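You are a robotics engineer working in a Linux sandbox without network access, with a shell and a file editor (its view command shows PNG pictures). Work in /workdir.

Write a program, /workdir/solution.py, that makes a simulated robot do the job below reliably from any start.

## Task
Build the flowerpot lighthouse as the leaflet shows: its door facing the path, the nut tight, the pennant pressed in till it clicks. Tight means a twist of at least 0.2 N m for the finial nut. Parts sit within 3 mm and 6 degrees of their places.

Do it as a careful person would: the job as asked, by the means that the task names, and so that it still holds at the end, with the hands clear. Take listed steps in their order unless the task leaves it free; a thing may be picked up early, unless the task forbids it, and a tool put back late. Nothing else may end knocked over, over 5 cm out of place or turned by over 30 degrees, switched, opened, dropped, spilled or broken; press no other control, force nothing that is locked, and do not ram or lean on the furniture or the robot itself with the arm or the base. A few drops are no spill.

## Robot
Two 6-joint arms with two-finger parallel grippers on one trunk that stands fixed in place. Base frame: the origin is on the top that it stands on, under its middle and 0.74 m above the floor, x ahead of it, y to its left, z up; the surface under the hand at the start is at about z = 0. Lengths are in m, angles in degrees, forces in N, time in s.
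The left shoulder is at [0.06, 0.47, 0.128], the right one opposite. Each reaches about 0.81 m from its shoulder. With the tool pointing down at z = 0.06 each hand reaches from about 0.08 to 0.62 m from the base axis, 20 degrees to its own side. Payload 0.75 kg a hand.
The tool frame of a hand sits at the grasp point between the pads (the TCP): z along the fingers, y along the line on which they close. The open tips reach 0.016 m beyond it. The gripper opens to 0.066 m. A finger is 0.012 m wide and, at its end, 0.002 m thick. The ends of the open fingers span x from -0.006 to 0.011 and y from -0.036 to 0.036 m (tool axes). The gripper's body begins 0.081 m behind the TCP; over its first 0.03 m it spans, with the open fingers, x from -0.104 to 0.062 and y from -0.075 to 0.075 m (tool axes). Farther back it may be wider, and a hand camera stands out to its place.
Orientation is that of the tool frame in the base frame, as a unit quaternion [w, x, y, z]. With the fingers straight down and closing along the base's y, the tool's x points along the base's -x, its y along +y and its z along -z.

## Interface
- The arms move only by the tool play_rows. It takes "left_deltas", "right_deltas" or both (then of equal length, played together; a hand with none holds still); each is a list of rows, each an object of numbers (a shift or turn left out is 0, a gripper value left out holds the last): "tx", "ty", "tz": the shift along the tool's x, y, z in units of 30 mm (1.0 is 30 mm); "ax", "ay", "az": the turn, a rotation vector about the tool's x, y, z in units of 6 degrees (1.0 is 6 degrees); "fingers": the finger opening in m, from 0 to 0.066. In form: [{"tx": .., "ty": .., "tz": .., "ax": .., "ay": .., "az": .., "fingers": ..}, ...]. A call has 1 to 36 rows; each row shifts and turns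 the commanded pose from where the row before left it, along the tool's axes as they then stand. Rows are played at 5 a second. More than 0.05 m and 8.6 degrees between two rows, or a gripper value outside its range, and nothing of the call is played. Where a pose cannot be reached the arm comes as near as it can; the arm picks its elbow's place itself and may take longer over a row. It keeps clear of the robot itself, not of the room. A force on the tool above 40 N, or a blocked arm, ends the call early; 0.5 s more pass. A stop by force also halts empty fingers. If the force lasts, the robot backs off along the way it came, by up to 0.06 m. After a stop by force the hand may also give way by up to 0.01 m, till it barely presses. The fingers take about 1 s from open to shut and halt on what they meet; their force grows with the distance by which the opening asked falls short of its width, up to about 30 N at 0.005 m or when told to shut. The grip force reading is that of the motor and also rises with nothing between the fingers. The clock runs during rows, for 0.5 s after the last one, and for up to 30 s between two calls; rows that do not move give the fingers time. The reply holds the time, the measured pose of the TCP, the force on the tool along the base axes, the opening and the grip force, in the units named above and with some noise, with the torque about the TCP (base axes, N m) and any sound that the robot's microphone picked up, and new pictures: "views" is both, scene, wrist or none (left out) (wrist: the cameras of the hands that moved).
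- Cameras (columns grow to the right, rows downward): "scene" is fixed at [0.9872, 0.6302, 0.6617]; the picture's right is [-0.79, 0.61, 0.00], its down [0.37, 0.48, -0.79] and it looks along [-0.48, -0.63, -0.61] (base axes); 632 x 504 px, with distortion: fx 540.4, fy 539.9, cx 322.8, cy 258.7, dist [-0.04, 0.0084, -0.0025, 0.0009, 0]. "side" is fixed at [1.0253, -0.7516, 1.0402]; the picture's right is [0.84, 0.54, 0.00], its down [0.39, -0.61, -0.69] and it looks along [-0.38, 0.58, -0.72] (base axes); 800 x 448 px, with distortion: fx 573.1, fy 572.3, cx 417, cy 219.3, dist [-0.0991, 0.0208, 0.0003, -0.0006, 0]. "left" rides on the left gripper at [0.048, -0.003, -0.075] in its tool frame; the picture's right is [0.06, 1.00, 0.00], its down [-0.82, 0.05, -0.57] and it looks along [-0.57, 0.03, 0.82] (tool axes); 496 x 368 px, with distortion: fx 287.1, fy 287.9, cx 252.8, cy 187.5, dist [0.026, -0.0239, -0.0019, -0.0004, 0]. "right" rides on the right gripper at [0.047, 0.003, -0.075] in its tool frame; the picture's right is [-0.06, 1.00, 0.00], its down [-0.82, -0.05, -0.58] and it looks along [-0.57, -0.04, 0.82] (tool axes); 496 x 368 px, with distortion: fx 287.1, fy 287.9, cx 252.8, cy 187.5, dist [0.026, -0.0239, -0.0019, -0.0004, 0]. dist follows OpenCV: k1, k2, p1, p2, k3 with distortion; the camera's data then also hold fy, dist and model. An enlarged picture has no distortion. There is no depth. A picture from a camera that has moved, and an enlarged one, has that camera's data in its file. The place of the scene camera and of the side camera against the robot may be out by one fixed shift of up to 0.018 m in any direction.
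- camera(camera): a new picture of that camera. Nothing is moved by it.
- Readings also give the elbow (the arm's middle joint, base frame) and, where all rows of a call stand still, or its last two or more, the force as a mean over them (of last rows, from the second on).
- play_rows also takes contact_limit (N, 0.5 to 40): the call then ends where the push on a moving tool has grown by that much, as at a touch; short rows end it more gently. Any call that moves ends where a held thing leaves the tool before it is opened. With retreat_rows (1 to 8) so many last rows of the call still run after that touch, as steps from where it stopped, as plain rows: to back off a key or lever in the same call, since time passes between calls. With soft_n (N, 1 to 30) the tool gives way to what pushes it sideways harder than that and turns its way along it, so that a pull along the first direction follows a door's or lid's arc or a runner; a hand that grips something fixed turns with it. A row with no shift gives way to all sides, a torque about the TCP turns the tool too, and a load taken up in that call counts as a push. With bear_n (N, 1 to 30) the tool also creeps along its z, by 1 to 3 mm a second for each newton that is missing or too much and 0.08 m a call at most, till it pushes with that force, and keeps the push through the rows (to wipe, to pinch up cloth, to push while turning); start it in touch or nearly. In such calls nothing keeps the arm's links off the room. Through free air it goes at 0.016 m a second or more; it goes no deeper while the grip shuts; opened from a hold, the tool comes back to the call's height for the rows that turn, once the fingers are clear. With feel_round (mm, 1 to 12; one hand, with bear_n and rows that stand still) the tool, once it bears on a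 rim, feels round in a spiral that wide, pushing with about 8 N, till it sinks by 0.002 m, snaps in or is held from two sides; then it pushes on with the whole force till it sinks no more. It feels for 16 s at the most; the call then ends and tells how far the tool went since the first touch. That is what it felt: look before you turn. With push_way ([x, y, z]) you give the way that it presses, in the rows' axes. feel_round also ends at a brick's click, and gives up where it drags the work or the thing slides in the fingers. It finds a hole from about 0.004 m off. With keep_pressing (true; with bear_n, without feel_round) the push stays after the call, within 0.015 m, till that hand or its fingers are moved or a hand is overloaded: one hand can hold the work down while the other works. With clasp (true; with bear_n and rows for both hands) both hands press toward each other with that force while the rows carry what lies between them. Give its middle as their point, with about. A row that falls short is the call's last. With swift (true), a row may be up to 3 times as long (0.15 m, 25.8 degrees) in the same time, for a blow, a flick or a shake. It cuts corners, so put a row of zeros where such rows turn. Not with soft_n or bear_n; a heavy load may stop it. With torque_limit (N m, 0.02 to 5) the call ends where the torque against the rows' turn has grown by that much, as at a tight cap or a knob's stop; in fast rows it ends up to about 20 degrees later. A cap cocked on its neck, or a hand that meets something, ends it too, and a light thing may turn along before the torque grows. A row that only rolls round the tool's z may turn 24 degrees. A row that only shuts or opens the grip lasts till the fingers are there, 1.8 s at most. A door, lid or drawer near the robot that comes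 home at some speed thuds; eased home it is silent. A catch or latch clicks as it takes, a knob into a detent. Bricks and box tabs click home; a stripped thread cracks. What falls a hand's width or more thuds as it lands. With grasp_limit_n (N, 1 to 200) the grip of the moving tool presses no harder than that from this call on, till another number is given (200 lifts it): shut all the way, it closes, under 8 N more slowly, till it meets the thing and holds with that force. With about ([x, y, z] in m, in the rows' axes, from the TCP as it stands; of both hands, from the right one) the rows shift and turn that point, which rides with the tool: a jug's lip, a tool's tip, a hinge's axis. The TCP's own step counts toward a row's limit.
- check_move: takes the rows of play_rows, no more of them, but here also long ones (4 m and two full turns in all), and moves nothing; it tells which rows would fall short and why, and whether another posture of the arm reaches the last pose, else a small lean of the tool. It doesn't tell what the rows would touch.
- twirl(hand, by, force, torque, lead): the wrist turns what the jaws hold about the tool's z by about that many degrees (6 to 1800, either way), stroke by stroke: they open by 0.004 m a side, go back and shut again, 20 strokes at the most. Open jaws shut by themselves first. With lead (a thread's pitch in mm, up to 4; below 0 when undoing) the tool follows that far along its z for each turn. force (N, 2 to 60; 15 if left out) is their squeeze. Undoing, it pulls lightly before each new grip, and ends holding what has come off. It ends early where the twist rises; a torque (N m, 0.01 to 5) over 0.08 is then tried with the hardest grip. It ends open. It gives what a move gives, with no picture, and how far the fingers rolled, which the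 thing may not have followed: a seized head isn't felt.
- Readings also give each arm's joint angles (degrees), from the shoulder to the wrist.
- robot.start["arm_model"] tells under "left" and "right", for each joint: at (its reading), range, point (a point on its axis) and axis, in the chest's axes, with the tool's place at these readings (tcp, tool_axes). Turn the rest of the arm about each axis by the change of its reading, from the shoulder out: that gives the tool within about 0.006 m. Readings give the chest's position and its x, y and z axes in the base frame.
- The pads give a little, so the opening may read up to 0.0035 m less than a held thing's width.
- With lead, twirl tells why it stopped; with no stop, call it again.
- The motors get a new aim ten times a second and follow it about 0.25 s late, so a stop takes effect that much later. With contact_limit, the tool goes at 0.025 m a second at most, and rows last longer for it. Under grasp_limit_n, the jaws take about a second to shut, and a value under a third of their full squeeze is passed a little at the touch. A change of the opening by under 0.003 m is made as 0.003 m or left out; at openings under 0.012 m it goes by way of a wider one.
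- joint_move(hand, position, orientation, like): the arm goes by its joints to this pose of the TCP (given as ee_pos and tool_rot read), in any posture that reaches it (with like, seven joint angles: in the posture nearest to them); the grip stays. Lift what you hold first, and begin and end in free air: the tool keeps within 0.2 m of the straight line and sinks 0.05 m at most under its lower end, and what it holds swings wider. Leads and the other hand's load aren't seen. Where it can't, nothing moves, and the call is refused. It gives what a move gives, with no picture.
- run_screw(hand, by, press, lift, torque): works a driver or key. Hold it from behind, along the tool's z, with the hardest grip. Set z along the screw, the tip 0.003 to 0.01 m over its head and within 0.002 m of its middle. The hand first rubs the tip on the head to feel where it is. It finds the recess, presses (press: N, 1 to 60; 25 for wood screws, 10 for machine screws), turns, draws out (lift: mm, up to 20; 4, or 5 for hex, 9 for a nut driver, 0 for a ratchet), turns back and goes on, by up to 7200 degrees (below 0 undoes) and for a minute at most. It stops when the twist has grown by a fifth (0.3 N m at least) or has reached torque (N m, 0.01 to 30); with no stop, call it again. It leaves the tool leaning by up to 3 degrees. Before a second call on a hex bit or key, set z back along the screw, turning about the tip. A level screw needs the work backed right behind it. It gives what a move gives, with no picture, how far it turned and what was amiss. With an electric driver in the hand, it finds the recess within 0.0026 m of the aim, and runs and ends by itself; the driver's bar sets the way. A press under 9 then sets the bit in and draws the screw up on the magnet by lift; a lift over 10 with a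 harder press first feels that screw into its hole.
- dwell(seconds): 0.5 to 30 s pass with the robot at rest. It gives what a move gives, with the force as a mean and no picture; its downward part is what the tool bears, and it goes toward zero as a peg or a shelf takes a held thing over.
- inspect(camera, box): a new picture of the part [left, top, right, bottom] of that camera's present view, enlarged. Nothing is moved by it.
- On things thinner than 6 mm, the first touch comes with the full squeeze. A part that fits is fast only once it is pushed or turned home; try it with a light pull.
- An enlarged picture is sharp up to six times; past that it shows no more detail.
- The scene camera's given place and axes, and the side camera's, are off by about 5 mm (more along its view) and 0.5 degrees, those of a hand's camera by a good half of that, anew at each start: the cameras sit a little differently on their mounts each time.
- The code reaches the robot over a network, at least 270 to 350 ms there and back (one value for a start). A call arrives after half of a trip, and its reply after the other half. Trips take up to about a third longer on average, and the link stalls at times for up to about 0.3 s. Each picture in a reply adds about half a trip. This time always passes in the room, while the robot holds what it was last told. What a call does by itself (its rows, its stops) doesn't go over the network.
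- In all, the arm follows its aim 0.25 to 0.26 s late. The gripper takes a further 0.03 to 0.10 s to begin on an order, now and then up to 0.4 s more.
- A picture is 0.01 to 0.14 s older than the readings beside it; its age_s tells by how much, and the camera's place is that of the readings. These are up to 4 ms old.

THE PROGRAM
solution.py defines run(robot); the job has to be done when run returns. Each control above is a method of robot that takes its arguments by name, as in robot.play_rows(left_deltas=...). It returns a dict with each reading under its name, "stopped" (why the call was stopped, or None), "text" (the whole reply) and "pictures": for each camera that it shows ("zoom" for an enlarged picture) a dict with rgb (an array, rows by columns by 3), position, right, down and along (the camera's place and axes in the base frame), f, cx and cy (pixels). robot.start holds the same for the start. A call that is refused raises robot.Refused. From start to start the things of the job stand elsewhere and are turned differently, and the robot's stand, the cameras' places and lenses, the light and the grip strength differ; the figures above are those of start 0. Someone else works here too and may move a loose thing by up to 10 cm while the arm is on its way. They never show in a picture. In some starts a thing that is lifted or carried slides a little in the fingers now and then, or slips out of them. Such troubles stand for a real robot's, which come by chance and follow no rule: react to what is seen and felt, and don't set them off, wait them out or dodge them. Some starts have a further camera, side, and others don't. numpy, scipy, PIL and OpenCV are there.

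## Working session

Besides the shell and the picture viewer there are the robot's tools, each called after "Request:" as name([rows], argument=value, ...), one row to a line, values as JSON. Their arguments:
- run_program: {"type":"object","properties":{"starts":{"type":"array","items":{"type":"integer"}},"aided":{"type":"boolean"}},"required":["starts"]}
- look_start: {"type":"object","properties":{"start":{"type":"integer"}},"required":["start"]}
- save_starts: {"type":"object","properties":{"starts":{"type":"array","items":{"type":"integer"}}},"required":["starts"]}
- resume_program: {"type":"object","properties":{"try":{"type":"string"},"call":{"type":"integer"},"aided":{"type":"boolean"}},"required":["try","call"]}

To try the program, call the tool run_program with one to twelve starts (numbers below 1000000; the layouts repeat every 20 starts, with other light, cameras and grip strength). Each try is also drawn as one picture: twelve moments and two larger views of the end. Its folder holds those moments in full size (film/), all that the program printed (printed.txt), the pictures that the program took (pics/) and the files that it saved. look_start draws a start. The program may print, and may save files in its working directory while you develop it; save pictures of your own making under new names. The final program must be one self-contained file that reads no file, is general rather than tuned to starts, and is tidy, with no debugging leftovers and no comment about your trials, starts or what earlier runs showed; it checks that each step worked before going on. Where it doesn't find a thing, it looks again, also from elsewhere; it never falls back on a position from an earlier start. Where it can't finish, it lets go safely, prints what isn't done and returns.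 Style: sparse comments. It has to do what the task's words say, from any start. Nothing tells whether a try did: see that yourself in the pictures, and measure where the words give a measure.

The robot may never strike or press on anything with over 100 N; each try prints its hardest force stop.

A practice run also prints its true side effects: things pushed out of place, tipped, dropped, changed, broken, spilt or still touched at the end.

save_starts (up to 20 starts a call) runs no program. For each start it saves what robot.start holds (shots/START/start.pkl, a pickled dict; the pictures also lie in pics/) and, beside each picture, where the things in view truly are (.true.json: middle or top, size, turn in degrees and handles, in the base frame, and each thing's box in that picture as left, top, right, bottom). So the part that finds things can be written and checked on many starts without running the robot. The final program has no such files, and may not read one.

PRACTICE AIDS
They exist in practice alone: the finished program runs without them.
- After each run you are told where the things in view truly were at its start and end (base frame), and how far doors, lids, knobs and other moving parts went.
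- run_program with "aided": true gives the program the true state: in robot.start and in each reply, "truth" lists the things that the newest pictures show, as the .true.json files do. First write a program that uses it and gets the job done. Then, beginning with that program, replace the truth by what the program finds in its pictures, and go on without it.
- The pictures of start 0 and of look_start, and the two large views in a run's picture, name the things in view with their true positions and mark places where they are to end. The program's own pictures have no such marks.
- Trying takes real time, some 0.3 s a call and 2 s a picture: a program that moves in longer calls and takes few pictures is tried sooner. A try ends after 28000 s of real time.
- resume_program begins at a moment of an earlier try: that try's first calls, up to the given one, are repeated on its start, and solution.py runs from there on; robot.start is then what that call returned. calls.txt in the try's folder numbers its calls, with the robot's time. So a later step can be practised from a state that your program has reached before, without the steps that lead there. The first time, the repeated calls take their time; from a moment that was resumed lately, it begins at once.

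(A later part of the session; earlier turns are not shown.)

Request:
run_program(starts=[0,3,5,9,11,12,13,14,16,19], aided=true)

```text
start 0: the program ran to its end; ended at 1954 s after 952 calls; force stops 0; side effects: none; picture: runs/036_start0/film.png
truly, at the start (base frame, m): lighthouse base middle [0.569, -0.017, 0.116], turned -70.0 degrees; large tower pot middle [0.428, -0.25, 0.04], turned 90.0 degrees; medium tower pot middle [0.531, -0.262, 0.036], turned 8.0 degrees; small tower pot middle [0.548, -0.362, 0.032], turned -71.0 degrees; wooden spacer middle [0.616, -0.378, 0.028], turned 159.0 degrees; wooden spacer middle [0.632, -0.295, 0.028], turned 141.0 degrees; gallery saucer middle [0.371, 0.213, 0.016], turned 2.0 degrees; lamp bead middle [0.32, 0.311, 0.011], turned -57.0 degrees; lantern tube middle [0.51, 0.137, 0.021], turned 67.0 degrees; lantern roof middle [0.441, 0.399, 0.015], turned 105.0 degrees; toy hut middle [0.624, 0.353, 0.029], turned 61.0 degrees; toy tree middle [0.559, 0.32, 0.04], turned 108.0 degrees; finial nut middle [0.655, 0.174, 0.017], turned -60.0 degrees; blue pennant middle [0.529, 0.393, 0.013], turned 47.0 degrees; leaflet middle [0.2, -0.083, 0.133], turned 98.0 degrees; ware board middle [0.503, -0.305, 0.005], turned 90.0 degrees
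truly, at the end (base frame, m): lighthouse base middle [0.446, -0.07, 0.116], turned 15.0 degrees; large tower pot middle [0.446, -0.07, 0.055], turned 15.0 degrees; medium tower pot middle [0.446, -0.07, 0.102], turned -84.0 degrees; small tower pot middle [0.446, -0.069, 0.149], turned -176.0 degrees; wooden spacer middle [0.446, -0.07, 0.148], turned 177.0 degrees; wooden spacer middle [0.447, -0.069, 0.105], turned 156.0 degrees; gallery saucer middle [0.446, -0.069, 0.179], turned 69.0 degrees; lamp bead middle [0.447, -0.07, 0.188], turned -22.0 degrees; lantern tube middle [0.447, -0.069, 0.193], turned 38.0 degrees; lantern roof middle [0.447, -0.069, 0.213], turned -91.0 degrees; toy hut middle [0.518, -0.062, 0.044], turned 16.0 degrees; toy tree middle [0.384, -0.106, 0.043], turned -64.0 degrees; finial nut middle [0.446, -0.07, 0.236], turned -69.0 degrees; blue pennant middle [0.458, -0.066, 0.262], turned 17.0 degrees; tea towel middle [0.317, 0.554, 0.018], its own corners [[0.324, 0.54, 0.001], [0.37, 0.646, 0.005], [0.362, 0.639, 0.014], [0.209, 0.478, 0.001]], 30% lying open; ware board middle [0.503, -0.305, 0.005], turned 90.0 degrees
cpu 419.411691585

start 3: the program ran to its end; ended at 2175 s after 1043 calls; force stops 0; side effects: none; picture: runs/036_start3/film.png
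truly, at the start (base frame, m): lighthouse base middle [0.543, -0.099, 0.116], turned -62.0 degrees; large tower pot middle [0.425, -0.315, 0.04], turned 90.0 degrees; medium tower pot middle [0.538, -0.282, 0.036], turned -1.0 degrees; small tower pot middle [0.543, -0.497, 0.031], turned 104.0 degrees; wooden spacer middle [0.618, -0.513, 0.009], turned 2.0 degrees; wooden spacer middle [0.6, -0.31, 0.028], turned -152.0 degrees; gallery saucer middle [0.341, 0.191, 0.012], turned -76.0 degrees; lamp bead middle [0.401, 0.096, 0.02], turned 67.0 degrees; lantern tube middle [0.606, 0.301, 0.022], turned -2.0 degrees; lantern roof middle [0.425, 0.179, 0.019], turned -55.0 degrees; toy hut middle [0.675, 0.109, 0.016], turned -173.0 degrees; toy tree middle [0.46, 0.072, 0.04], turned 166.0 degrees; finial nut middle [0.629, 0.205, 0.022], turned -160.0 degrees; blue pennant middle [0.537, 0.307, 0.005], turned 43.0 degrees; leaflet middle [0.186, -0.093, 0.133], turned 96.0 degrees; leaflet middle [0.121, 0.83, 0.133], turned 90.0 degrees
truly, at the end (base frame, m): lighthouse base middle [0.382, -0.067, 0.116], turned 97.0 degrees; large tower pot middle [0.382, -0.068, 0.055], turned 97.0 degrees; medium tower pot middle [0.382, -0.067, 0.102], turned 19.0 degrees; small tower pot middle [0.383, -0.067, 0.149], turned 176.0 degrees; wooden spacer middle [0.382, -0.067, 0.148], turned 22.0 degrees; wooden spacer middle [0.382, -0.068, 0.105], turned -150.0 degrees; gallery saucer middle [0.382, -0.068, 0.179], turned -104.0 degrees; lamp bead middle [0.382, -0.068, 0.188], turned 141.0 degrees; lantern tube middle [0.382, -0.068, 0.193], turned -151.0 degrees; lantern roof middle [0.382, -0.067, 0.213], turned 12.0 degrees; toy hut middle [0.385, 0.005, 0.044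], turned 97.0 degrees; toy tree middle [0.408, -0.134, 0.043], turned -112.0 degrees; finial nut middle [0.382, -0.067, 0.236], turned -151.0 degrees; blue pennant middle [0.38, -0.055, 0.262], turned 96.0 degrees; tea towel middle [0.317, 0.454, 0.018], its own corners [[0.324, 0.44, 0.001], [0.37, 0.546, 0.005], [0.362, 0.539, 0.014], [0.209, 0.378, 0.001]], 30% lying open; ware board middle [0.5, -0.37, 0.005], turned 90.0 degrees
cpu 446.095349279

start 5: the program ran to its end; ended at 2395 s after 1191 calls; force stops 0; side effects: none; picture: runs/036_start5/film.png
truly, at the start (base frame, m): lighthouse base middle [0.51, 0.0, 0.116], turned 90.0 degrees; large tower pot middle [0.459, -0.175, 0.04], turned 113.0 degrees; medium tower pot middle [0.473, -0.376, 0.036], turned -50.0 degrees; small tower pot middle [0.644, -0.289, 0.031], turned -107.0 degrees; wooden spacer middle [0.619, -0.391, 0.028], turned 176.0 degrees; wooden spacer middle [0.558, -0.38, 0.028], turned 9.0 degrees; gallery saucer middle [0.372, 0.292, 0.016], turned -106.0 degrees; lamp bead middle [0.365, 0.379, 0.02], turned 104.0 degrees; lantern tube middle [0.541, 0.206, 0.025], turned 30.0 degrees; lantern roof middle [0.653, 0.27, 0.014], turned 55.0 degrees; toy hut middle [0.607, 0.36, 0.029], turned 37.0 degrees; toy tree middle [0.518, 0.326, 0.04], turned -48.0 degrees; finial nut middle [0.435, 0.419, 0.012], turned 173.0 degrees; blue pennant middle [0.453, 0.142, 0.01], turned 6.0 degrees; ware board middle [0.5, 0.27, 0.012], turned 90.0 degrees; leaflet middle [0.215, -0.042, 0.133], turned 85.0 degrees
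truly, at the end (base frame, m): lighthouse base middle [0.451, 0.015, 0.116], turned -171.0 degrees; large tower pot middle [0.452, 0.015, 0.055], turned -171.0 degrees; medium tower pot middle [0.452, 0.015, 0.102], turned 92.0 degrees; small tower pot middle [0.452, 0.014, 0.149], turned -76.0 degrees; gallery saucer middle [0.451, 0.015, 0.179], turned -19.0 degrees; lamp bead middle [0.452, 0.014, 0.188], turned 173.0 degrees; lantern tube middle [0.452, 0.016, 0.193], turned 71.0 degrees; lantern roof middle [0.452, 0.015, 0.213], turned 1.0 degrees; toy hut middle [0.379, 0.015, 0.044], turned 9.0 degrees; toy tree middle [0.518, 0.043, 0.043], turned 154.0 degrees; finial nut middle [0.451, 0.015, 0.236], turned 29.0 degrees; blue pennant middle [0.446, 0.137, 0.01], turned -17.0 degrees; tea towel middle [0.317, 0.554, 0.018], its own corners [[0.324, 0.54, 0.001], [0.37, 0.646, 0.005], [0.362, 0.639, 0.014], [0.209, 0.478, 0.001]], 30% lying open; ware board middle [0.496, -0.279, 0.005], turned 85.0 degrees; ware board middle [0.5, 0.27, 0.012], turned 90.0 degrees
the base is nowhere to be seen
the left arm stopped: stopped in row 8 (left hand): the held thing left the tool; the commanded pose is now the measured one
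the base is nowhere to be seen
the base is nowhere to be seen
the base is nowhere to be seen
the base is nowhere to be seen
 File "solution.py", line 2224, in run
    builder.build()
    ~~~~~~~~~~~~~^^
  File "solution.py", line 1856, in build
    self.finish()
    ~~~~~~~~~~~^^
  File "solution.py", line 1864, in finish
    self.persist(self.mount, *self.todo[0])
    ~~~~~~~~~~~~^^^^^^^^^^^^^^^^^^^^^^^^^^^
  File "solution.py", line 1871, in persist
    self.recover()
    ~~~~~~~~~~~~^^
  File "solution.py", line 2351, in r
    if picks['t']>LIMIT['troubles']: raise RuntimeError('dev limit: troubles')
                                     ^^^^^^^^^^^^^^^^^^^^^^^^^^^^^^^^^^^^^^^^^
RuntimeError: dev limit: troubles

cpu 614.4839397869999

start 9: the program ran to its end; ended at 1744 s after 898 calls; force stops 0; side effects: none; picture: runs/036_start9/film.png
truly, at the start (base frame, m): lighthouse base middle [0.528, -0.109, 0.116], turned 96.0 degrees; large tower pot middle [0.437, -0.315, 0.04], turned 86.0 degrees; medium tower pot middle [0.475, -0.474, 0.036], turned -49.0 degrees; small tower pot middle [0.621, -0.441, 0.032], turned -137.0 degrees; wooden spacer middle [0.477, -0.39, 0.028], turned -28.0 degrees; wooden spacer middle [0.647, -0.279, 0.028], turned 91.0 degrees; gallery saucer middle [0.385, 0.103, 0.016], turned 88.0 degrees; lamp bead middle [0.379, 0.269, 0.02], turned -156.0 degrees; lantern tube middle [0.657, 0.069, 0.021], turned -132.0 degrees; lantern roof middle [0.559, 0.105, 0.019], turned -4.0 degrees; toy hut middle [0.599, 0.228, 0.029], turned -86.0 degrees; toy tree middle [0.514, 0.296, 0.031], turned 159.0 degrees; finial nut middle [0.444, 0.287, 0.022], turned -60.0 degrees; blue pennant middle [0.483,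 0.065, 0.013], turned 104.0 degrees; leaflet middle [0.181, -0.089, 0.133], turned 88.0 degrees; ware board middle [0.5, 0.17, 0.012], turned 90.0 degrees
truly, at the end (base frame, m): lighthouse base middle [0.406, -0.047, 0.116], turned 169.0 degrees; large tower pot middle [0.406, -0.047, 0.055], turned 169.0 degrees; medium tower pot middle [0.406, -0.047, 0.102], turned -21.0 degrees; small tower pot middle [0.406, -0.047, 0.149], turned -120.0 degrees; wooden spacer middle [0.407, -0.048, 0.105], turned 121.0 degrees; wooden spacer middle [0.406, -0.047, 0.148], turned 93.0 degrees; gallery saucer middle [0.406, -0.047, 0.179], turned 159.0 degrees; lamp bead middle [0.406, -0.047, 0.188], turned 58.0 degrees; lantern tube middle [0.406, -0.048, 0.193], turned -168.0 degrees; lantern roof middle [0.407, -0.048, 0.213], turned -50.0 degrees; toy hut middle [0.339, -0.023, 0.044], turned 169.0 degrees; toy tree middle [0.478, -0.043, 0.043], turned 95.0 degrees; finial nut middle [0.406, -0.047, 0.236], turned 38.0 degrees; blue pennant middle [0.395, -0.045, 0.262], turned 168.0 degrees; tea towel middle [0.317, 0.454, 0.018], its own corners [[0.324, 0.44, 0.001], [0.37, 0.546, 0.005], [0.362, 0.539, 0.014], [0.209, 0.378, 0.001]], 30% lying open; ware board middle [0.508, -0.375, 0.005], turned 86.0 degrees
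cpu 376.04878433799996

start 11: the program ran to its end; ended at 2547 s after 1207 calls; force stops 0; side effects: none; picture: runs/036_start11/film.png
truly, at the start (base frame, m): lighthouse base middle [0.472, -0.104, 0.116], turned 90.0 degrees; large tower pot middle [0.43, -0.315, 0.04], turned -44.0 degrees; medium tower pot middle [0.489, -0.473, 0.036], turned -87.0 degrees; small tower pot middle [0.617, -0.327, 0.032], turned -43.0 degrees; wooden spacer middle [0.534, -0.376, 0.028], turned -120.0 degrees; wooden spacer middle [0.602, -0.479, 0.028], turned -154.0 degrees; gallery saucer middle [0.376, 0.151, 0.016], turned 5.0 degrees; lamp bead middle [0.385, 0.244, 0.02], turned 131.0 degrees; lantern tube middle [0.425, 0.036, 0.021], turned -168.0 degrees; lantern roof middle [0.582, 0.285, 0.019], turned 96.0 degrees; toy hut middle [0.549, 0.029, 0.024], turned -76.0 degrees; toy tree middle [0.538, 0.213, 0.04], turned 98.0 degrees; finial nut middle [0.432, 0.303, 0.017], turned 70.0 degrees; blue pennant middle [0.48, 0.049, 0.01], turned -51.0 degrees; leaflet middle [0.196, -0.087, 0.133], turned 83.0 degrees; ware board middle [0.5, 0.17, 0.012], turned 90.0 degrees
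truly, at the end (base frame, m): lighthouse base middle [0.41, -0.123, 0.116], turned 56.0 degrees; large tower pot middle [0.411, -0.123, 0.055], turned 57.0 degrees; medium tower pot middle [0.411, -0.123, 0.102], turned -74.0 degrees; small tower pot middle [0.411, -0.123, 0.149], turned -44.0 degrees; gallery saucer middle [0.411, -0.123, 0.179], turned -61.0 degrees; lamp bead middle [0.411, -0.123, 0.188], turned 52.0 degrees; lantern tube middle [0.412, -0.122, 0.193], turned 164.0 degrees; lantern roof middle [0.411, -0.123, 0.213], turned 97.0 degrees; toy hut middle [0.46, -0.071, 0.044], turned -124.0 degrees; toy tree middle [0.386, -0.191, 0.043], turned 74.0 degrees; finial nut middle [0.41, -0.123, 0.236], turned -50.0 degrees; blue pennant middle [0.48, 0.049, 0.01], turned -51.0 degrees; tea towel middle [0.317, 0.454, 0.018], its own corners [[0.324, 0.44, 0.001], [0.37, 0.546, 0.005], [0.362, 0.539, 0.014], [0.209, 0.378, 0.001]], 30% lying open; ware board middle [0.488, -0.388, 0.005], turned 91.0 degrees; ware board middle [0.5, 0.17, 0.012], turned 90.0 degrees; leaflet middle [0.196, -0.087, 0.133], turned 83.0 degrees
the base is nowhere to be seen
the base is nowhere to be seen
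the base is nowhere to be seen
the base is nowhere to be seen
the base is nowhere to be seen
the base is nowhere to be seen
 File "solution.py", line 2224, in run
    builder.build()
    ~~~~~~~~~~~~~^^
  File "solution.py", line 1856, in build
    self.finish()
    ~~~~~~~~~~~^^
  File "solution.py", line 1864, in finish
    self.persist(self.mount, *self.todo[0])
    ~~~~~~~~~~~~^^^^^^^^^^^^^^^^^^^^^^^^^^^
  File "solution.py", line 1871, in persist
    self.recover()
    ~~~~~~~~~~~~^^
  File "solution.py", line 2351, in r
    if picks['t']>LIMIT['troubles']: raise RuntimeError('dev limit: troubles')
                                     ^^^^^^^^^^^^^^^^^^^^^^^^^^^^^^^^^^^^^^^^^
RuntimeError: dev limit: troubles

cpu 622.870903715

start 12: the program ran to its end; ended at 1871 s after 954 calls; force stops 0; side effects: none; picture: runs/036_start12/film.png
truly, at the start (base frame, m): lighthouse base middle [0.538, -0.1, 0.116], turned -142.0 degrees; large tower pot middle [0.511, -0.279, 0.04], turned -86.0 degrees; medium tower pot middle [0.507, -0.478, 0.036], turned -171.0 degrees; small tower pot middle [0.61, -0.334, 0.032], turned -148.0 degrees; wooden spacer middle [0.596, -0.25, 0.028], turned -86.0 degrees; wooden spacer middle [0.655, -0.256, 0.028], turned -60.0 degrees; gallery saucer middle [0.44, 0.112, 0.016], turned 0.0 degrees; lamp bead middle [0.423, 0.27, 0.02], turned -129.0 degrees; lantern tube middle [0.698, 0.205, 0.025], turned -178.0 degrees; lantern roof middle [0.562, 0.18, 0.019], turned 96.0 degrees; toy hut middle [0.605, 0.117, 0.029], turned -54.0 degrees; toy tree middle [0.631, 0.227, 0.04], turned -126.0 degrees; finial nut middle [0.489, 0.192, 0.022], turned 166.0 degrees; blue pennant middle [0.608, 0.295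, 0.008], turned -64.0 degrees; leaflet middle [0.171, 0.83, 0.133], turned 90.0 degrees; tea towel middle [0.367, 0.454, 0.018], its own corners [[0.374, 0.44, 0.001], [0.42, 0.546, 0.005], [0.412, 0.539, 0.014], [0.259, 0.378, 0.001]], 30% lying open
truly, at the end (base frame, m): lighthouse base middle [0.447, -0.056, 0.116], turned 159.0 degrees; large tower pot middle [0.447, -0.057, 0.055], turned 159.0 degrees; medium tower pot middle [0.447, -0.057, 0.102], turned -40.0 degrees; small tower pot middle [0.447, -0.056, 0.149], turned -137.0 degrees; wooden spacer middle [0.447, -0.057, 0.105], turned -88.0 degrees; wooden spacer middle [0.447, -0.057, 0.148], turned -51.0 degrees; gallery saucer middle [0.447, -0.056, 0.179], turned 47.0 degrees; lamp bead middle [0.447, -0.056, 0.188], turned 52.0 degrees; lantern tube middle [0.447, -0.056, 0.193], turned 120.0 degrees; lantern roof middle [0.447, -0.056, 0.213], turned 104.0 degrees; toy hut middle [0.385, -0.02, 0.044], turned 159.0 degrees; toy tree middle [0.519, -0.065, 0.043], turned 177.0 degrees; finial nut middle [0.447, -0.056, 0.236], turned 89.0 degrees; blue pennant middle [0.436, -0.052, 0.262], turned 159.0 degrees; tea towel middle [0.367, 0.454, 0.018], its own corners [[0.374, 0.44, 0.001], [0.42, 0.546, 0.005], [0.412, 0.539, 0.014], [0.259, 0.378, 0.001]], 30% lying open; ware board middle [0.544, -0.364, 0.005], turned 95.0 degrees
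cpu 404.71558293000004

start 13: the program ran to its end; ended at 1983 s after 939 calls; force stops 0; side effects: none; picture: runs/036_start13/film.png
truly, at the start (base frame, m): lighthouse base middle [0.476, -0.087, 0.116], turned 163.0 degrees; large tower pot middle [0.656, -0.422, 0.038], turned 15.0 degrees; medium tower pot middle [0.463, -0.438, 0.036], turned 175.0 degrees; small tower pot middle [0.624, -0.315, 0.032], turned 32.0 degrees; wooden spacer middle [0.548, -0.276, 0.028], turned -89.0 degrees; wooden spacer middle [0.542, -0.464, 0.028], turned -64.0 degrees; gallery saucer middle [0.39, 0.171, 0.016], turned -132.0 degrees; lamp bead middle [0.263, 0.131, 0.011], turned -110.0 degrees; lantern tube middle [0.651, 0.123, 0.022], turned -92.0 degrees; lantern roof middle [0.469, 0.08, 0.019], turned 167.0 degrees; toy hut middle [0.566, 0.301, 0.026], turned 151.0 degrees; toy tree middle [0.456, 0.282, 0.04], turned 70.0 degrees; finial nut middle [0.563, 0.217, 0.022], turned -94.0 degrees; blue pennant middle [0.621, 0.278, 0.013], turned -108.0 degrees; leaflet middle [0.187, -0.124, 0.133], turned 89.0 degrees; leaflet middle [0.121, 0.83, 0.133], turned 90.0 degrees
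truly, at the end (base frame, m): lighthouse base middle [0.412, -0.052, 0.116], turned 163.0 degrees; large tower pot middle [0.413, -0.052, 0.055], turned 161.0 degrees; medium tower pot middle [0.412, -0.052, 0.102], turned 77.0 degrees; small tower pot middle [0.413, -0.052, 0.149], turned 42.0 degrees; wooden spacer middle [0.412, -0.052, 0.105], turned -84.0 degrees; wooden spacer middle [0.412, -0.052, 0.148], turned -46.0 degrees; gallery saucer middle [0.412, -0.052, 0.179], turned -73.0 degrees; lamp bead middle [0.413, -0.052, 0.188], turned -23.0 degrees; lantern tube middle [0.414, -0.053, 0.193], turned -167.0 degrees; lantern roof middle [0.413, -0.052, 0.213], turned -169.0 degrees; toy hut middle [0.348, -0.02, 0.044], turned -17.0 degrees; toy tree middle [0.484, -0.055, 0.043], turned -119.0 degrees; finial nut middle [0.412, -0.052, 0.236], turned -2.0 degrees; blue pennant middle [0.401, -0.049, 0.262], turned 165.0 degrees; tea towel middle [0.317, 0.454, 0.018], its own corners [[0.324, 0.44, 0.001], [0.37, 0.546, 0.005], [0.362, 0.539, 0.014], [0.209, 0.378, 0.001]], 30% lying open; ware board middle [0.499, -0.391, 0.005], turned 92.0 degrees
cpu 391.864146384

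start 14: the program ran to its end; ended at 1988 s after 964 calls; force stops 0; side effects: none; picture: runs/036_start14/film.png
truly, at the start (base frame, m): lighthouse base middle [0.471, -0.038, 0.116], turned -178.0 degrees; large tower pot middle [0.442, -0.237, 0.04], turned -62.0 degrees; medium tower pot middle [0.486, -0.388, 0.036], turned -38.0 degrees; small tower pot middle [0.647, -0.428, 0.029], turned -137.0 degrees; wooden spacer middle [0.635, -0.29, 0.028], turned 48.0 degrees; wooden spacer middle [0.565, -0.379, 0.028], turned 176.0 degrees; gallery saucer middle [0.398, 0.144, 0.016], turned 63.0 degrees; lamp bead middle [0.317, 0.251, 0.011], turned 162.0 degrees; lantern tube middle [0.598, 0.314, 0.025], turned 60.0 degrees; lantern roof middle [0.637, 0.119, 0.019], turned -120.0 degrees; toy hut middle [0.638, 0.24, 0.029], turned 156.0 degrees; toy tree middle [0.48, 0.321, 0.031], turned 126.0 degrees; finial nut middle [0.534, 0.233, 0.022], turned -140.0 degrees; blue pennant middle [0.535, 0.162, 0.013], turned 112.0 degrees; leaflet middle [0.232, -0.054, 0.133], turned 92.0 degrees; ware board middle [0.507, 0.197, 0.012], turned 94.0 degrees
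truly, at the end (base frame, m): lighthouse base middle [0.423, -0.039, 0.116], turned 90.0 degrees; large tower pot middle [0.423, -0.039, 0.055], turned 90.0 degrees; medium tower pot middle [0.423, -0.039, 0.102], turned 107.0 degrees; small tower pot middle [0.423, -0.039, 0.149], turned -104.0 degrees; wooden spacer middle [0.422, -0.039, 0.105], turned 58.0 degrees; wooden spacer middle [0.422, -0.039, 0.148], turned -163.0 degrees; gallery saucer middle [0.423, -0.039, 0.179], turned 142.0 degrees; lamp bead middle [0.423, -0.039, 0.188], turned -116.0 degrees; lantern tube middle [0.424, -0.039, 0.193], turned -71.0 degrees; lantern roof middle [0.423, -0.039, 0.213], turned -168.0 degrees; toy hut middle [0.435, 0.032, 0.044], turned 90.0 degrees; toy tree middle [0.441, -0.109, 0.043], turned -121.0 degrees; finial nut middle [0.423, -0.039, 0.236], turned 150.0 degrees; blue pennant middle [0.423, -0.027, 0.262], turned 91.0 degrees; tea towel middle [0.317, 0.504, 0.018], its own corners [[0.324, 0.49, 0.001], [0.37, 0.596, 0.005], [0.362, 0.589, 0.014], [0.209, 0.428, 0.001]], 30% lying open; ware board middle [0.496, -0.321, 0.005], turned 88.0 degrees
cpu 439.416571946

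start 16: the program ran to its end; ended at 2151 s after 1066 calls; force stops 0; side effects: none; picture: runs/036_start16/film.png
truly, at the start (base frame, m): lighthouse base middle [0.537, -0.012, 0.116], turned 161.0 degrees; large tower pot middle [0.52, -0.281, 0.04], turned -12.0 degrees; medium tower pot middle [0.425, -0.33, 0.036], turned 90.0 degrees; small tower pot middle [0.619, -0.353, 0.032], turned 17.0 degrees; wooden spacer middle [0.594, -0.189, 0.028], turned -84.0 degrees; wooden spacer middle [0.457, -0.401, 0.019], turned 100.0 degrees; gallery saucer middle [0.368, 0.361, 0.016], turned 6.0 degrees; lamp bead middle [0.415, 0.289, 0.02], turned -107.0 degrees; lantern tube middle [0.49, 0.178, 0.025], turned 88.0 degrees; lantern roof middle [0.496, 0.268, 0.019], turned 5.0 degrees; toy hut middle [0.613, 0.333, 0.029], turned -171.0 degrees; toy tree middle [0.536, 0.344, 0.04], turned -24.0 degrees; finial nut middle [0.547, 0.207, 0.022], turned -156.0 degrees; blue pennant middle [0.591, 0.2, 0.013], turned 126.0 degrees; leaflet middle [0.189, -0.011, 0.133], turned 83.0 degrees; ware board middle [0.492, 0.253, 0.012], turned 88.0 degrees
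truly, at the end (base frame, m): lighthouse base middle [0.43, 0.015, 0.116], turned 176.0 degrees; large tower pot middle [0.43, 0.015, 0.055], turned 175.0 degrees; medium tower pot middle [0.431, 0.015, 0.102], turned -141.0 degrees; small tower pot middle [0.43, 0.015, 0.149], turned 46.0 degrees; wooden spacer middle [0.431, 0.015, 0.148], turned -90.0 degrees; wooden spacer middle [0.431, 0.015, 0.105], turned 8.0 degrees; gallery saucer middle [0.43, 0.015, 0.179], turned -120.0 degrees; lamp bead middle [0.43, 0.015, 0.188], turned 78.0 degrees; lantern tube middle [0.43, 0.014, 0.193], turned -32.0 degrees; lantern roof middle [0.43, 0.015, 0.213], turned -165.0 degrees; toy hut middle [0.36, 0.032, 0.044], turned 176.0 degrees; toy tree middle [0.501, 0.028, 0.043], turned -104.0 degrees; finial nut middle [0.43, 0.015, 0.236], turned 143.0 degrees; blue pennant middle [0.419, 0.016, 0.262], turned 173.0 degrees; tea towel middle [0.317, 0.554, 0.018], its own corners [[0.324, 0.54, 0.001], [0.37, 0.646, 0.005], [0.362, 0.639, 0.014], [0.209, 0.478, 0.001]], 30% lying open; ware board middle [0.5, -0.27, 0.005], turned 90.0 degrees
cpu 387.98189731800005

start 19: the program ran to its end; ended at 2040 s after 998 calls; force stops 0; side effects: none; picture: runs/036_start19/film.png
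truly, at the start (base frame, m): lighthouse base middle [0.578, -0.087, 0.116], turned 144.0 degrees; large tower pot middle [0.479, -0.32, 0.04], turned 95.0 degrees; medium tower pot middle [0.488, -0.434, 0.036], turned 95.0 degrees; small tower pot middle [0.625, -0.48, 0.032], turned -114.0 degrees; wooden spacer middle [0.641, -0.392, 0.028], turned -31.0 degrees; wooden spacer middle [0.562, -0.409, 0.028], turned -172.0 degrees; gallery saucer middle [0.465, 0.095, 0.016], turned 90.0 degrees; lamp bead middle [0.442, 0.178, 0.02], turned 49.0 degrees; lantern tube middle [0.55, 0.095, 0.025], turned 90.0 degrees; lantern roof middle [0.574, 0.176, 0.019], turned -99.0 degrees; toy hut middle [0.684, 0.074, 0.029], turned -89.0 degrees; toy tree middle [0.664, 0.241, 0.04], turned 80.0 degrees; finial nut middle [0.586, 0.304, 0.017], turned 1.0 degrees; blue pennant middle [0.502, 0.177, 0.013], turned 61.0 degrees; leaflet middle [0.281, 0.0, 0.133], turned 89.0 degrees; ware board middle [0.55, 0.17, 0.012], turned 90.0 degrees
truly, at the end (base frame, m): lighthouse base middle [0.503, -0.04, 0.116], turned 177.0 degrees; large tower pot middle [0.503, -0.04, 0.055], turned 176.0 degrees; medium tower pot middle [0.503, -0.04, 0.102], turned -136.0 degrees; small tower pot middle [0.503, -0.04, 0.149], turned -9.0 degrees; wooden spacer middle [0.503, -0.04, 0.105], turned -36.0 degrees; wooden spacer middle [0.503, -0.04, 0.148], turned -41.0 degrees; gallery saucer middle [0.504, -0.04, 0.179], turned 117.0 degrees; lamp bead middle [0.503, -0.04, 0.188], turned 60.0 degrees; lantern tube middle [0.503, -0.04, 0.193], turned 105.0 degrees; lantern roof middle [0.503, -0.04, 0.213], turned -157.0 degrees; toy hut middle [0.433, -0.023, 0.044], turned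 176.0 degrees; toy tree middle [0.574, -0.026, 0.043], turned 52.0 degrees; finial nut middle [0.503, -0.04, 0.236], turned -71.0 degrees; blue pennant middle [0.491, -0.039, 0.262], turned 175.0 degrees; tea towel middle [0.367, 0.454, 0.018], its own corners [[0.374, 0.44, 0.001], [0.42, 0.546, 0.005], [0.412, 0.539, 0.014], [0.259, 0.378, 0.001]], 30% lying open; ware board middle [0.558, -0.368, 0.005], turned 95.0 degrees
cpu 442.657299702
```

```bash
cd /workdir; ls; cat l.sh; wc -l src/*.py dev/*.py; ls tries 2>/dev/null | tail -20
```

```text
__pycache__
build.sh
dev
l.sh
mont.py
pics
ref
runs
shots
solution.py
src
start0
v.sh
#!/bin/bash
# l.sh run [grep -v pattern] : compact log
grep -v "checkp" /workdir/runs/$1*/log.txt | grep -v "${2:-observe}" | sed 's/array//g; s/[()]//g; s/  */ /g; s/\[ /[/g; s/ \]/]/g; s/\(\.[0-9][0-9]\)[0-9]\{4,\}/\1/g; s/\.,/,/g; s/\.0,/,/g' | cut -c1-${3:-170}
   277 src/a_geom.py
    70 src/b_shapes.py
   462 src/c_vision.py
   304 src/d_arm.py
   217 src/e_room.py
   176 src/f_survey.py
   323 src/g_plan.py
   400 src/h_job.py
    15 dev/colours.py
    17 dev/data.py
    29 dev/dims0.py
    25 dev/dry.py
    11 dev/e1.py
    32 dev/e10.py
    16 dev/e11.py
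    13 dev/e2.py
    17 dev/e3.py
    17 dev/e4.py
    17 dev/e5.py
    33 dev/e6.py
    35 dev/e7.py
    37 dev/e8.py
    24 dev/e9.py
    29 dev/errfit.py
    71 dev/fitdims.py
    13 dev/full.py
    36 dev/gather.py
    37 dev/grip.py
    37 dev/grip2.py
   112 dev/harness.py
    44 dev/kin0.py
     7 dev/load.py
    21 dev/mkref.py
    43 dev/mock.py
     3 dev/rec.py
    19 dev/rnd.py
    14 dev/steps.py
     5 dev/sub.py
    22 dev/tools.py
    11 dev/top.py
    31 dev/tsurvey.py
     2 dev/txt.py
    15 dev/why.py
    20 dev/why2.py
    18 dev/wristcal.py
  3177 total
```

```bash
cd /workdir; cat src/a_geom.py src/b_shapes.py
```

```text
"""Builds the flowerpot lighthouse with two leaning hands, guided by shape models fitted to the pictures."""
import collections
import contextlib
import functools
import itertools

import cv2
import numpy as np
from scipy.linalg import block_diag
from scipy.spatial import ConvexHull
from scipy.spatial.transform import Rotation

cv2.setNumThreads(1)
MM, DEG = 1e-3, np.pi / 180
UP = np.array([0.0, 0.0, 1.0])
RNG = np.random.default_rng(0)
norm, inv = np.linalg.norm, np.linalg.inv


class Trouble(Exception):
    """A step did not work out."""


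# ---------------------------------------------------------------- poses

def plane_turn(angle, i, j):
    R = np.zeros(np.shape(angle) + (3, 3))
    R[..., i, i] = R[..., j, j] = np.cos(angle)
    R[..., j, i] = np.sin(angle)
    R[..., i, j], R[..., 3 - i - j, 3 - i - j] = -R[..., j, i], 1
    return R


def ry(angle):
    return plane_turn(angle, 2, 0)


def rz(angle):
    return plane_turn(angle, 0, 1)


def pose(R=np.eye(3), p=(0, 0, 0)):
    M = np.zeros(np.shape(R)[:-2] + (4, 4))
    M[..., :3, :3], M[..., :3, 3], M[..., 3, 3] = R, p, 1
    return M


def rot(v):
    return cv2.Rodrigues(np.asarray(v, float))[0]


def rotvec(R):
    return Rotation.from_matrix(R).as_rotvec()


def unit(v):
    return v / (norm(v, axis=-1, keepdims=True) + 1e-12)


def wrap(a):
    return (a + np.pi) % (2 * np.pi) - np.pi


def carry(M, points):
    return points @ M[:3, :3].T + M[:3, 3]


def shifted(M, d):
    return pose(M[..., :3, :3], M[..., :3, 3] + d)


def nudged(M, d):
    """M shifted by d[:3] and turned about its own origin by d[3:], both in base axes."""
    return pose(rot(d[3:]) @ M[:3, :3], M[:3, 3] + d[:3])


def gap(A, B):
    """The nudge that takes A to B."""
    return np.r_[B[:3, 3] - A[:3, 3], rotvec(B[:3, :3] @ A[:3, :3].T)]


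def turned_about(M, R, point):
    return pose(R @ M[:3, :3], point + R @ (M[:3, 3] - point))


def swing(a, b):
    """The shortest rotation that takes direction a to direction b."""
    axis = np.cross(a, b)
    if norm(axis) < 1e-9 and a @ b < 0:
        axis = np.cross(a, [0.6, 0.8, 0.01]) * 1e-6
    return rot(unit(axis) * np.arctan2(norm(axis), a @ b))


def tilt_of(M):
    return np.arccos(np.clip(M[2, 2], -1, 1))


def yaw_of(M):
    R = swing(M[:3, 2], UP) @ M[:3, :3]
    return np.arctan2(R[1, 0], R[0, 0])


def grid(xs, ys, step, z=0):
    return np.array([(x, y, z) for x in np.arange(*xs, step) for y in np.arange(*ys, step)])


def spread(shift, turn):
    """Standard deviations of a nudge, from mm and degrees."""
    return np.r_[np.ones(3) * shift * MM, np.ones(3) * turn * DEG]


# ---------------------------------------------------------------- shapes

class Lathe:
    """A solid of revolution; rows of (radius, height, paint up to the next row) in mm run anticlockwise."""
    CELL, RIM = 0.25 * MM, 3 * MM

    def __init__(self, rows, at=(0, 0, 0)):
        self.rz = np.array([r[:2] for r in rows], float) * MM
        self.paint = [r[2] for r in rows]
        self.at = np.array(at, float) * MM
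        self.step = np.roll(self.rz, -1, 0) - self.rz
        self.normal = unit(self.step[:, ::-1] * [1, -1])
        self.real = self.rz[:, 0] + np.roll(self.rz[:, 0], -1) > 0
        bend = np.sum(self.normal * np.roll(self.normal, 1, 0), 1)
        self.crease = (bend < np.cos(38 * DEG)) | (np.array(self.paint) != np.roll(self.paint, 1))
        self.low = np.array([0, self.rz[:, 1].min() - self.RIM])
        self.field = None
        r = self.rz[:, 0].max()
        self.box = self.at + [[-r, -r, self.rz[:, 1].min()], [r, r, self.rz[:, 1].max()]]

    def distance(self, points):
        if self.field is None:
            size = np.ceil((self.rz.max(0) + self.RIM - self.low) / self.CELL).astype(int) + 1
            grid = self.low + np.stack(np.indices(size), -1) * self.CELL
            near, inside = np.full(size, 1.0), np.zeros(size, bool)
            for a, d in zip(self.rz[self.real], self.step[self.real]):
                t = np.clip((grid - a) @ d / (d @ d), 0, 1)
                near = np.minimum(near, norm(grid - a - t[..., None] * d, axis=-1))
                if d[1]:
                    t = (grid[..., 1] + 1e-7 - a[1]) / d[1]
                    inside ^= (t >= 0) & (t < 1) & (a[0] + t * d[0] > grid[..., 0])
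            self.field = np.where(inside, -near, near).astype(np.float32)
        p = points - self.at
        i = np.hypot(p[..., 0], p[..., 1]) / self.CELL
        j = (p[..., 2] - self.low[1]) / self.CELL
        ic, jc = np.minimum(i, self.field.shape[0] - 1), np.clip(j, 0, self.field.shape[1] - 1)
        return self.field[(ic + 0.5).astype(int), (jc + 0.5).astype(int)] + np.hypot(i - ic, j - jc) * self.CELL

    def outline(self, eye, pitch):
        eye = eye - self.at
        reach, side = np.hypot(eye[0], eye[1]) + 1e-9, np.arctan2(eye[1], eye[0])
        points, tangents = [], []
        for k, (r, z) in enumerate(self.rz):
            if r > 0:
                n = int(np.clip(2 * np.pi * r / pitch, 10, 120))
                a = (np.arange(n) + 0.37 * k) * 2 * np.pi / n
                f0, f1 = (m[0] * (reach * np.cos(a - side) - r) + m[1] * (eye[2] - z) > 0
                          for m in self.normal[[k - 1, k]])
                a = a[(f0 | f1) if self.crease[k] else (f0 != f1)]
                points.append(np.c_[r * np.cos(a), r * np.sin(a), 0 * a + z])
                tangents.append(np.c_[-np.sin(a), np.cos(a), 0 * a])
            (nr, nz), (dr, dz) = self.normal[k], self.step[k]
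            if self.real[k] and nr > 0.05 and abs(c := (nr * r - nz * (eye[2] - z)) / (nr * reach)) < 1:
                n = int(np.hypot(dr, dz) / pitch + 0.6)
                t = (np.arange(n) + 0.5) / max(n, 1)
                for a in (side - np.arccos(c), side + np.arccos(c)):
                    points.append(np.c_[(r + t * dr) * np.cos(a), (r + t * dr) * np.sin(a), z + t * dz])
                    tangents.append(np.tile(unit(np.array([dr * np.cos(a), dr * np.sin(a), dz])), (n, 1)))
        return np.vstack(points) + self.at, np.vstack(tangents)

    def skin(self, pitch):
        for k in np.flatnonzero(self.real):
            n = int(norm(self.step[k]) / pitch + 1)
            for r, z in self.rz[k] + np.outer((np.arange(n) + 0.5) / n, self.step[k]):
                m = int(2 * np.pi * r / pitch + 3)
                a = (np.arange(m) + z / pitch * 0.4) * 2 * np.pi / m
                out = np.c_[np.cos(a), np.sin(a), 0 * a]
                yield self.at + out * r + UP * z, out * self.normal[k, 0] + UP * self.normal[k, 1], self.paint[k]


class Block:
    """A convex solid, from its corners in mm."""

    def __init__(self, corners, paint):
        self.corners, self.paint = np.array(corners, float) * MM, paint
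        hull = ConvexHull(self.corners)
        self.faces = [(self.corners[s], e[:3]) for s, e in zip(hull.simplices, hull.equations)]
        self.box = np.array([self.corners.min(0), self.corners.max(0)])
        sides = np.c_[np.vstack([-np.eye(3), np.eye(3)]), np.r_[self.box[0], -self.box[1]]]
        self.planes = np.unique(np.vstack([hull.equations, sides]).round(7), axis=0)
        edges = [(np.delete(s, k), hull.equations[[i, j], :3]) for i, s in enumerate(hull.simplices)
                 for k, j in enumerate(hull.neighbors[i]) if i < j]
        self.edges = [(self.corners[ends], n) for ends, n in edges if n[0] @ n[1] < 0.999]

    def distance(self, points):
        return (points @ self.planes[:, :3].T + self.planes[:, 3]).max(-1)

    def outline(self, eye, pitch):
        points, tangents = [np.zeros((0, 3))], [np.zeros((0, 3))]
        for (a, b), normals in self.edges:
            front = normals @ (eye - a) > 0
            if front.sum() == 1 or front.all() and normals[0] @ normals[1] < 0.85:
                n = int(norm(b - a) / pitch + 0.4)
                points.append(a + np.outer((np.arange(n) + 0.5) / max(n, 1), b - a))
                tangents.append(np.tile(unit(b - a), (n, 1)))
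        return np.vstack(points), np.vstack(tangents)

    def skin(self, pitch):
        for (a, b, c), normal in self.faces:
            n = int(norm(np.cross(b - a, c - a)) / 2 / pitch ** 2 + 1)
            u = (0.5 + np.outer(np.arange(n) + 1, [0.7549, 0.5698])) % 1
            u[u.sum(1) > 1] = 1 - u[u.sum(1) > 1]
            yield a + u @ [b - a, c - a], np.tile(normal, (n, 1)), self.paint


class Mark:
    """A painted line on a surface, from its points in mm."""

    def __init__(self, points, normal):
        self.points, self.normal = np.array(points, float) * MM, np.array(normal, float)

    def outline(self, eye, pitch):
        steps = np.diff(self.points, axis=0)
        run = np.r_[0, np.cumsum(norm(steps, axis=1))]
        at = np.arange(pitch / 2, run[-1], pitch)
        if unit(eye - self.points[0]) @ self.normal < 0.25:
            at = at[:0]
        k = np.searchsorted(run, at) - 1
        return self.points[k] + unit(steps[k]) * (at - run[k])[:, None], unit(steps[k])


class Shape:
    def __init__(self, *solids, marks=(), clear=False):
        self.solids, self.marks, self.clear = solids, tuple(marks), clear
        boxes = np.array([s.box for s in solids])
        self.box = np.array([boxes[:, 0].min(0), boxes[:, 1].max(0)])
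        self.middle, self.size = self.box.mean(0), norm(self.box[1] - self.box[0]) / 2
        self.skins = {}

    def distance(self, points):
        return np.min([s.distance(points) for s in self.solids], 0)

    def outline(self, eye, pitch):
        return [np.vstack(x) for x in zip(*(s.outline(eye, pitch) for s in self.solids + self.marks))]

    def skin(self, pitch):
        """Points, normals and paints all over the surface."""
        if pitch not in self.skins:
            rows = [row for s in self.solids for row in s.skin(pitch)]
            points, normals = np.vstack([r[0] for r in rows]), np.vstack([r[1] for r in rows])
            paints = np.concatenate([[r[2]] * len(r[0]) for r in rows])
            bare = self.distance(points + normals * 0.5 * MM) > 0
            self.skins[pitch] = points[bare], normals[bare], paints[bare]
        return self.skins[pitch]

    def hides(self, points, eye, depth=0.3 * MM):
        hidden = np.zeros(len(points), bool)
        ray = unit(eye - points) + 1e-12
        for solid in () if self.clear else self.solids:
            ends = (solid.box[:, None] + np.array([depth, -depth])[:, None, None] - points) / ray
            near = np.maximum(ends.min(0).max(1), 0.5 * MM if depth > 0 else 2.5 * MM)
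            far = np.minimum(ends.max(0).min(1), norm(eye - points, axis=1))
            k = np.flatnonzero((far > near) & ~hidden)
            if len(k):
                t = near[k, None] + (far - near)[k, None] * np.linspace(0.02, 1, 40) ** 1.2
                hidden[k] = (solid.distance(points[k, None] + t[..., None] * ray[k, None]) < -depth).any(1)
        return hidden


def brick(xs, ys, zs, paint="black"):
    return Block(list(itertools.product(xs, ys, zs)), paint)


def oval(x, y, z, a, b):
    t = np.linspace(0, 2 * np.pi, 25)
    return Mark(np.c_[x + a * np.cos(t), y + b * np.sin(t), z + 0 * t], UP)


def turned(paint, *rows, at=(0, 0, 0)):
    return Lathe([(*row, paint)[:3] for row in rows], at)


def pot(height, rim, top, paint, rim_paint):
    band = top + 4 * (rim - 1.8 - top) / (height - 9.6)
    return Shape(turned("clay", (rim - 5, 0), (rim, 0, rim_paint), (rim, 9.6, rim_paint), (rim - 1.8, 9.6, paint),
                        (band, height - 4), (top, height), (4.6, height), (4.6, height - 4), (top - 3, height - 4)))


DOOR_MIDLINE = np.array([(0, -38.6 + (z - 9.6) * 0.227, z) for z in range(15, 35, 3)]) * MM
FITTINGS = np.array([(0, 0, 22), (-69.5, -18.5, 22), (71, 1, 22), (71, -25, 22)]) * MM
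PLATE_RIM = np.array([(x, y, z) for x in range(-100, 101, 10) for y in range(-72, 73, 9) for z in (4, 20)
                      if abs(x) == 100 or abs(y) == 72]) * MM
SHAPES = {
    "base": Shape(brick((-100, 100), (-72, 72), (0, 22), "green"),
                  turned("steel", (0, 22), (3.9, 22), (3.9, 229.2), (3.1, 230), (0, 230)),
                  *[turned("cream", (0, 0), (3, 0), (3, 8.2), (2, 9.2), (0, 9.2), at=(71, y, 22)) for y in (1, -25)],
                  marks=[oval(-69.5, -18.5, 22, 5.4, 5.4), oval(-1, -46.4, 22, 10, 3.9),
                         oval(1.2, -55.7, 22, 10, 3.9), oval(-1, -65.1, 22, 10, 3.9)]),
    "large": pot(62, 40, 26.4, "white", "black"),
    "medium": pot(54, 35, 22.9, "red", "red"),
    "small": pot(46, 30, 19.3, "white", "white"),
    "spacer": Shape(turned("cream", (6.1, 0), (9.5, 0), (9.5, 38), (6.1, 38), (4.6, 36.5), (4.6, 1.5))),
    "saucer": Shape(turned("black", (4.6, 0), (29, 0), (29, 13.5), (25.1, 13.5), (25.1, 4.5), (4.6, 4.5))),
    "bead": Shape(turned("yellow", (6.1, 0), (9, 0), (11.4, 5), (11.4, 17), (9, 22), (6.1, 22), (4.6, 20.5),
                         (4.6, 1.5))),
    "tube": Shape(turned("brass", (16, 0), (19.2, 0), (19.2, 3, "glass"), (19.2, 29), (19.2, 32), (16, 32, "glass")),
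                  clear=True),
    "roof": Shape(turned("red", (4.6, 0), (15, 0), (15, 3), (25, 3), (25, 11), (4.6, 17.2))),
    "tree": Shape(turned("pine", (0, 0, "cream"), (3.9, 0, "cream"), (3.9, 10, "brown"), (4.8, 10, "brown"),
                         (4.8, 17), (9.7, 17), (13, 20), (13, 30), (9.1, 38.7), (10.5, 39), (1, 62), (0, 62))),
    "nut": Shape(turned("brass", (4.5, 0), (12.9, 0), (12.9, 11), (8, 11), (8, 26), (5.4, 26), (4.2, 24.8),
                        (4.2, 1))),
    "pennant": Shape(turned("brass", (0, 0), (2.9, 0), (3.9, 1), (3.9, 11), (6.5, 11), (6.5, 22), (2.7, 25),
                            (2.7, 48), (0, 48)),
                     Block([(x, y, z) for x, z in ((2.7, 31), (2.7, 47), (29, 39)) for y in (-0.6, 0.6)], "blue")),
    "hut": Shape(brick((-16, 16), (-24.5, 24.5), (0, 26), "birch"),
                 Block([(x, y, z) for x, z in ((-16, 26), (16, 26), (0, 39)) for y in (-24.7, 24.7)], "blue")),
    "board": Shape(brick((-120, 120), (-140, 140), (0, 8), "wood")),
    "leaflet": Shape(*[Block([(x, y, z) for x in (-half, half) for y, z in side], "white") for half, side in (
        (209, ((-95, 0), (-90, 0), (55, 265))), (209, ((-90, 0), (96, 0), (96, 1))),
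        (150, ((-60, 0), (50, 0), (10, 150))))]),
    "rack": Shape(brick((-62, 62), (-12, 12), (0, 15), "brown"), marks=[oval(x, 0, 15, 5, 5) for x in (-45.5, 45.5)]),
}


def finger(side):
    blade = ((-1.4, 0, 16), (-1.4, 1, 16), (8.2, 0, 16), (8.2, 1, 16), (-26.7, 7.2, -56), (-26.7, 26.5, -56),
             (-20.7, 24.3, -39), (19, 6.4, -36.2), (19, 24.3, -36.2), (19, 7.2, -60), (19, 26.5, -60))
    lobe = [(x, y, z) for x, z in ((19, -36), (27, -43), (30.5, -50), (27, -58), (10, -60)) for y in (7.2, 26.5)]
    foot = list(itertools.product((-18, 18), (7.2, 24.5), (-79, -60)))
    return Shape(*[Block(np.array(corners) * (1, side, 1), "black") for corners in (blade, lobe, foot)])


def prism(outline, half_width):
    return Block([(x, y, z) for x, z in outline for y in (-half_width, half_width)], "black")


FINGERS = {side: finger(side) for side in (-1, 1)}
FINGER_TIP = np.array([[-1.4, 0, 16], [8.2, 0, 16]]) * MM
PALM = Shape(brick((-18, 18), (-76, 76), (-103, -79)), brick((-31, 27), (-22, 22), (-140, -90)),
             prism(((-102, -102), (-112, -127), (-76, -146), (-64, -122)), 22),
             prism(((-76, -146), (-64, -118), (-31, -112), (-31, -142)), 18),
             prism(((40, -81), (50, -71), (64, -80), (55, -95), (27, -90)), 12),
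             brick((-27, 27), (-30, 30), (-225, -140)))
LINKS = {1: Shape(brick((-22, 22), (-32, 32), (-25, 270)), brick((-22, 85), (-32, 32), (270, 325))),
         2: Shape(brick((-24, 24), (-32, 32), (0, 200))), 3: Shape(brick((-24, 24), (-30, 30), (0, 110)))}
```

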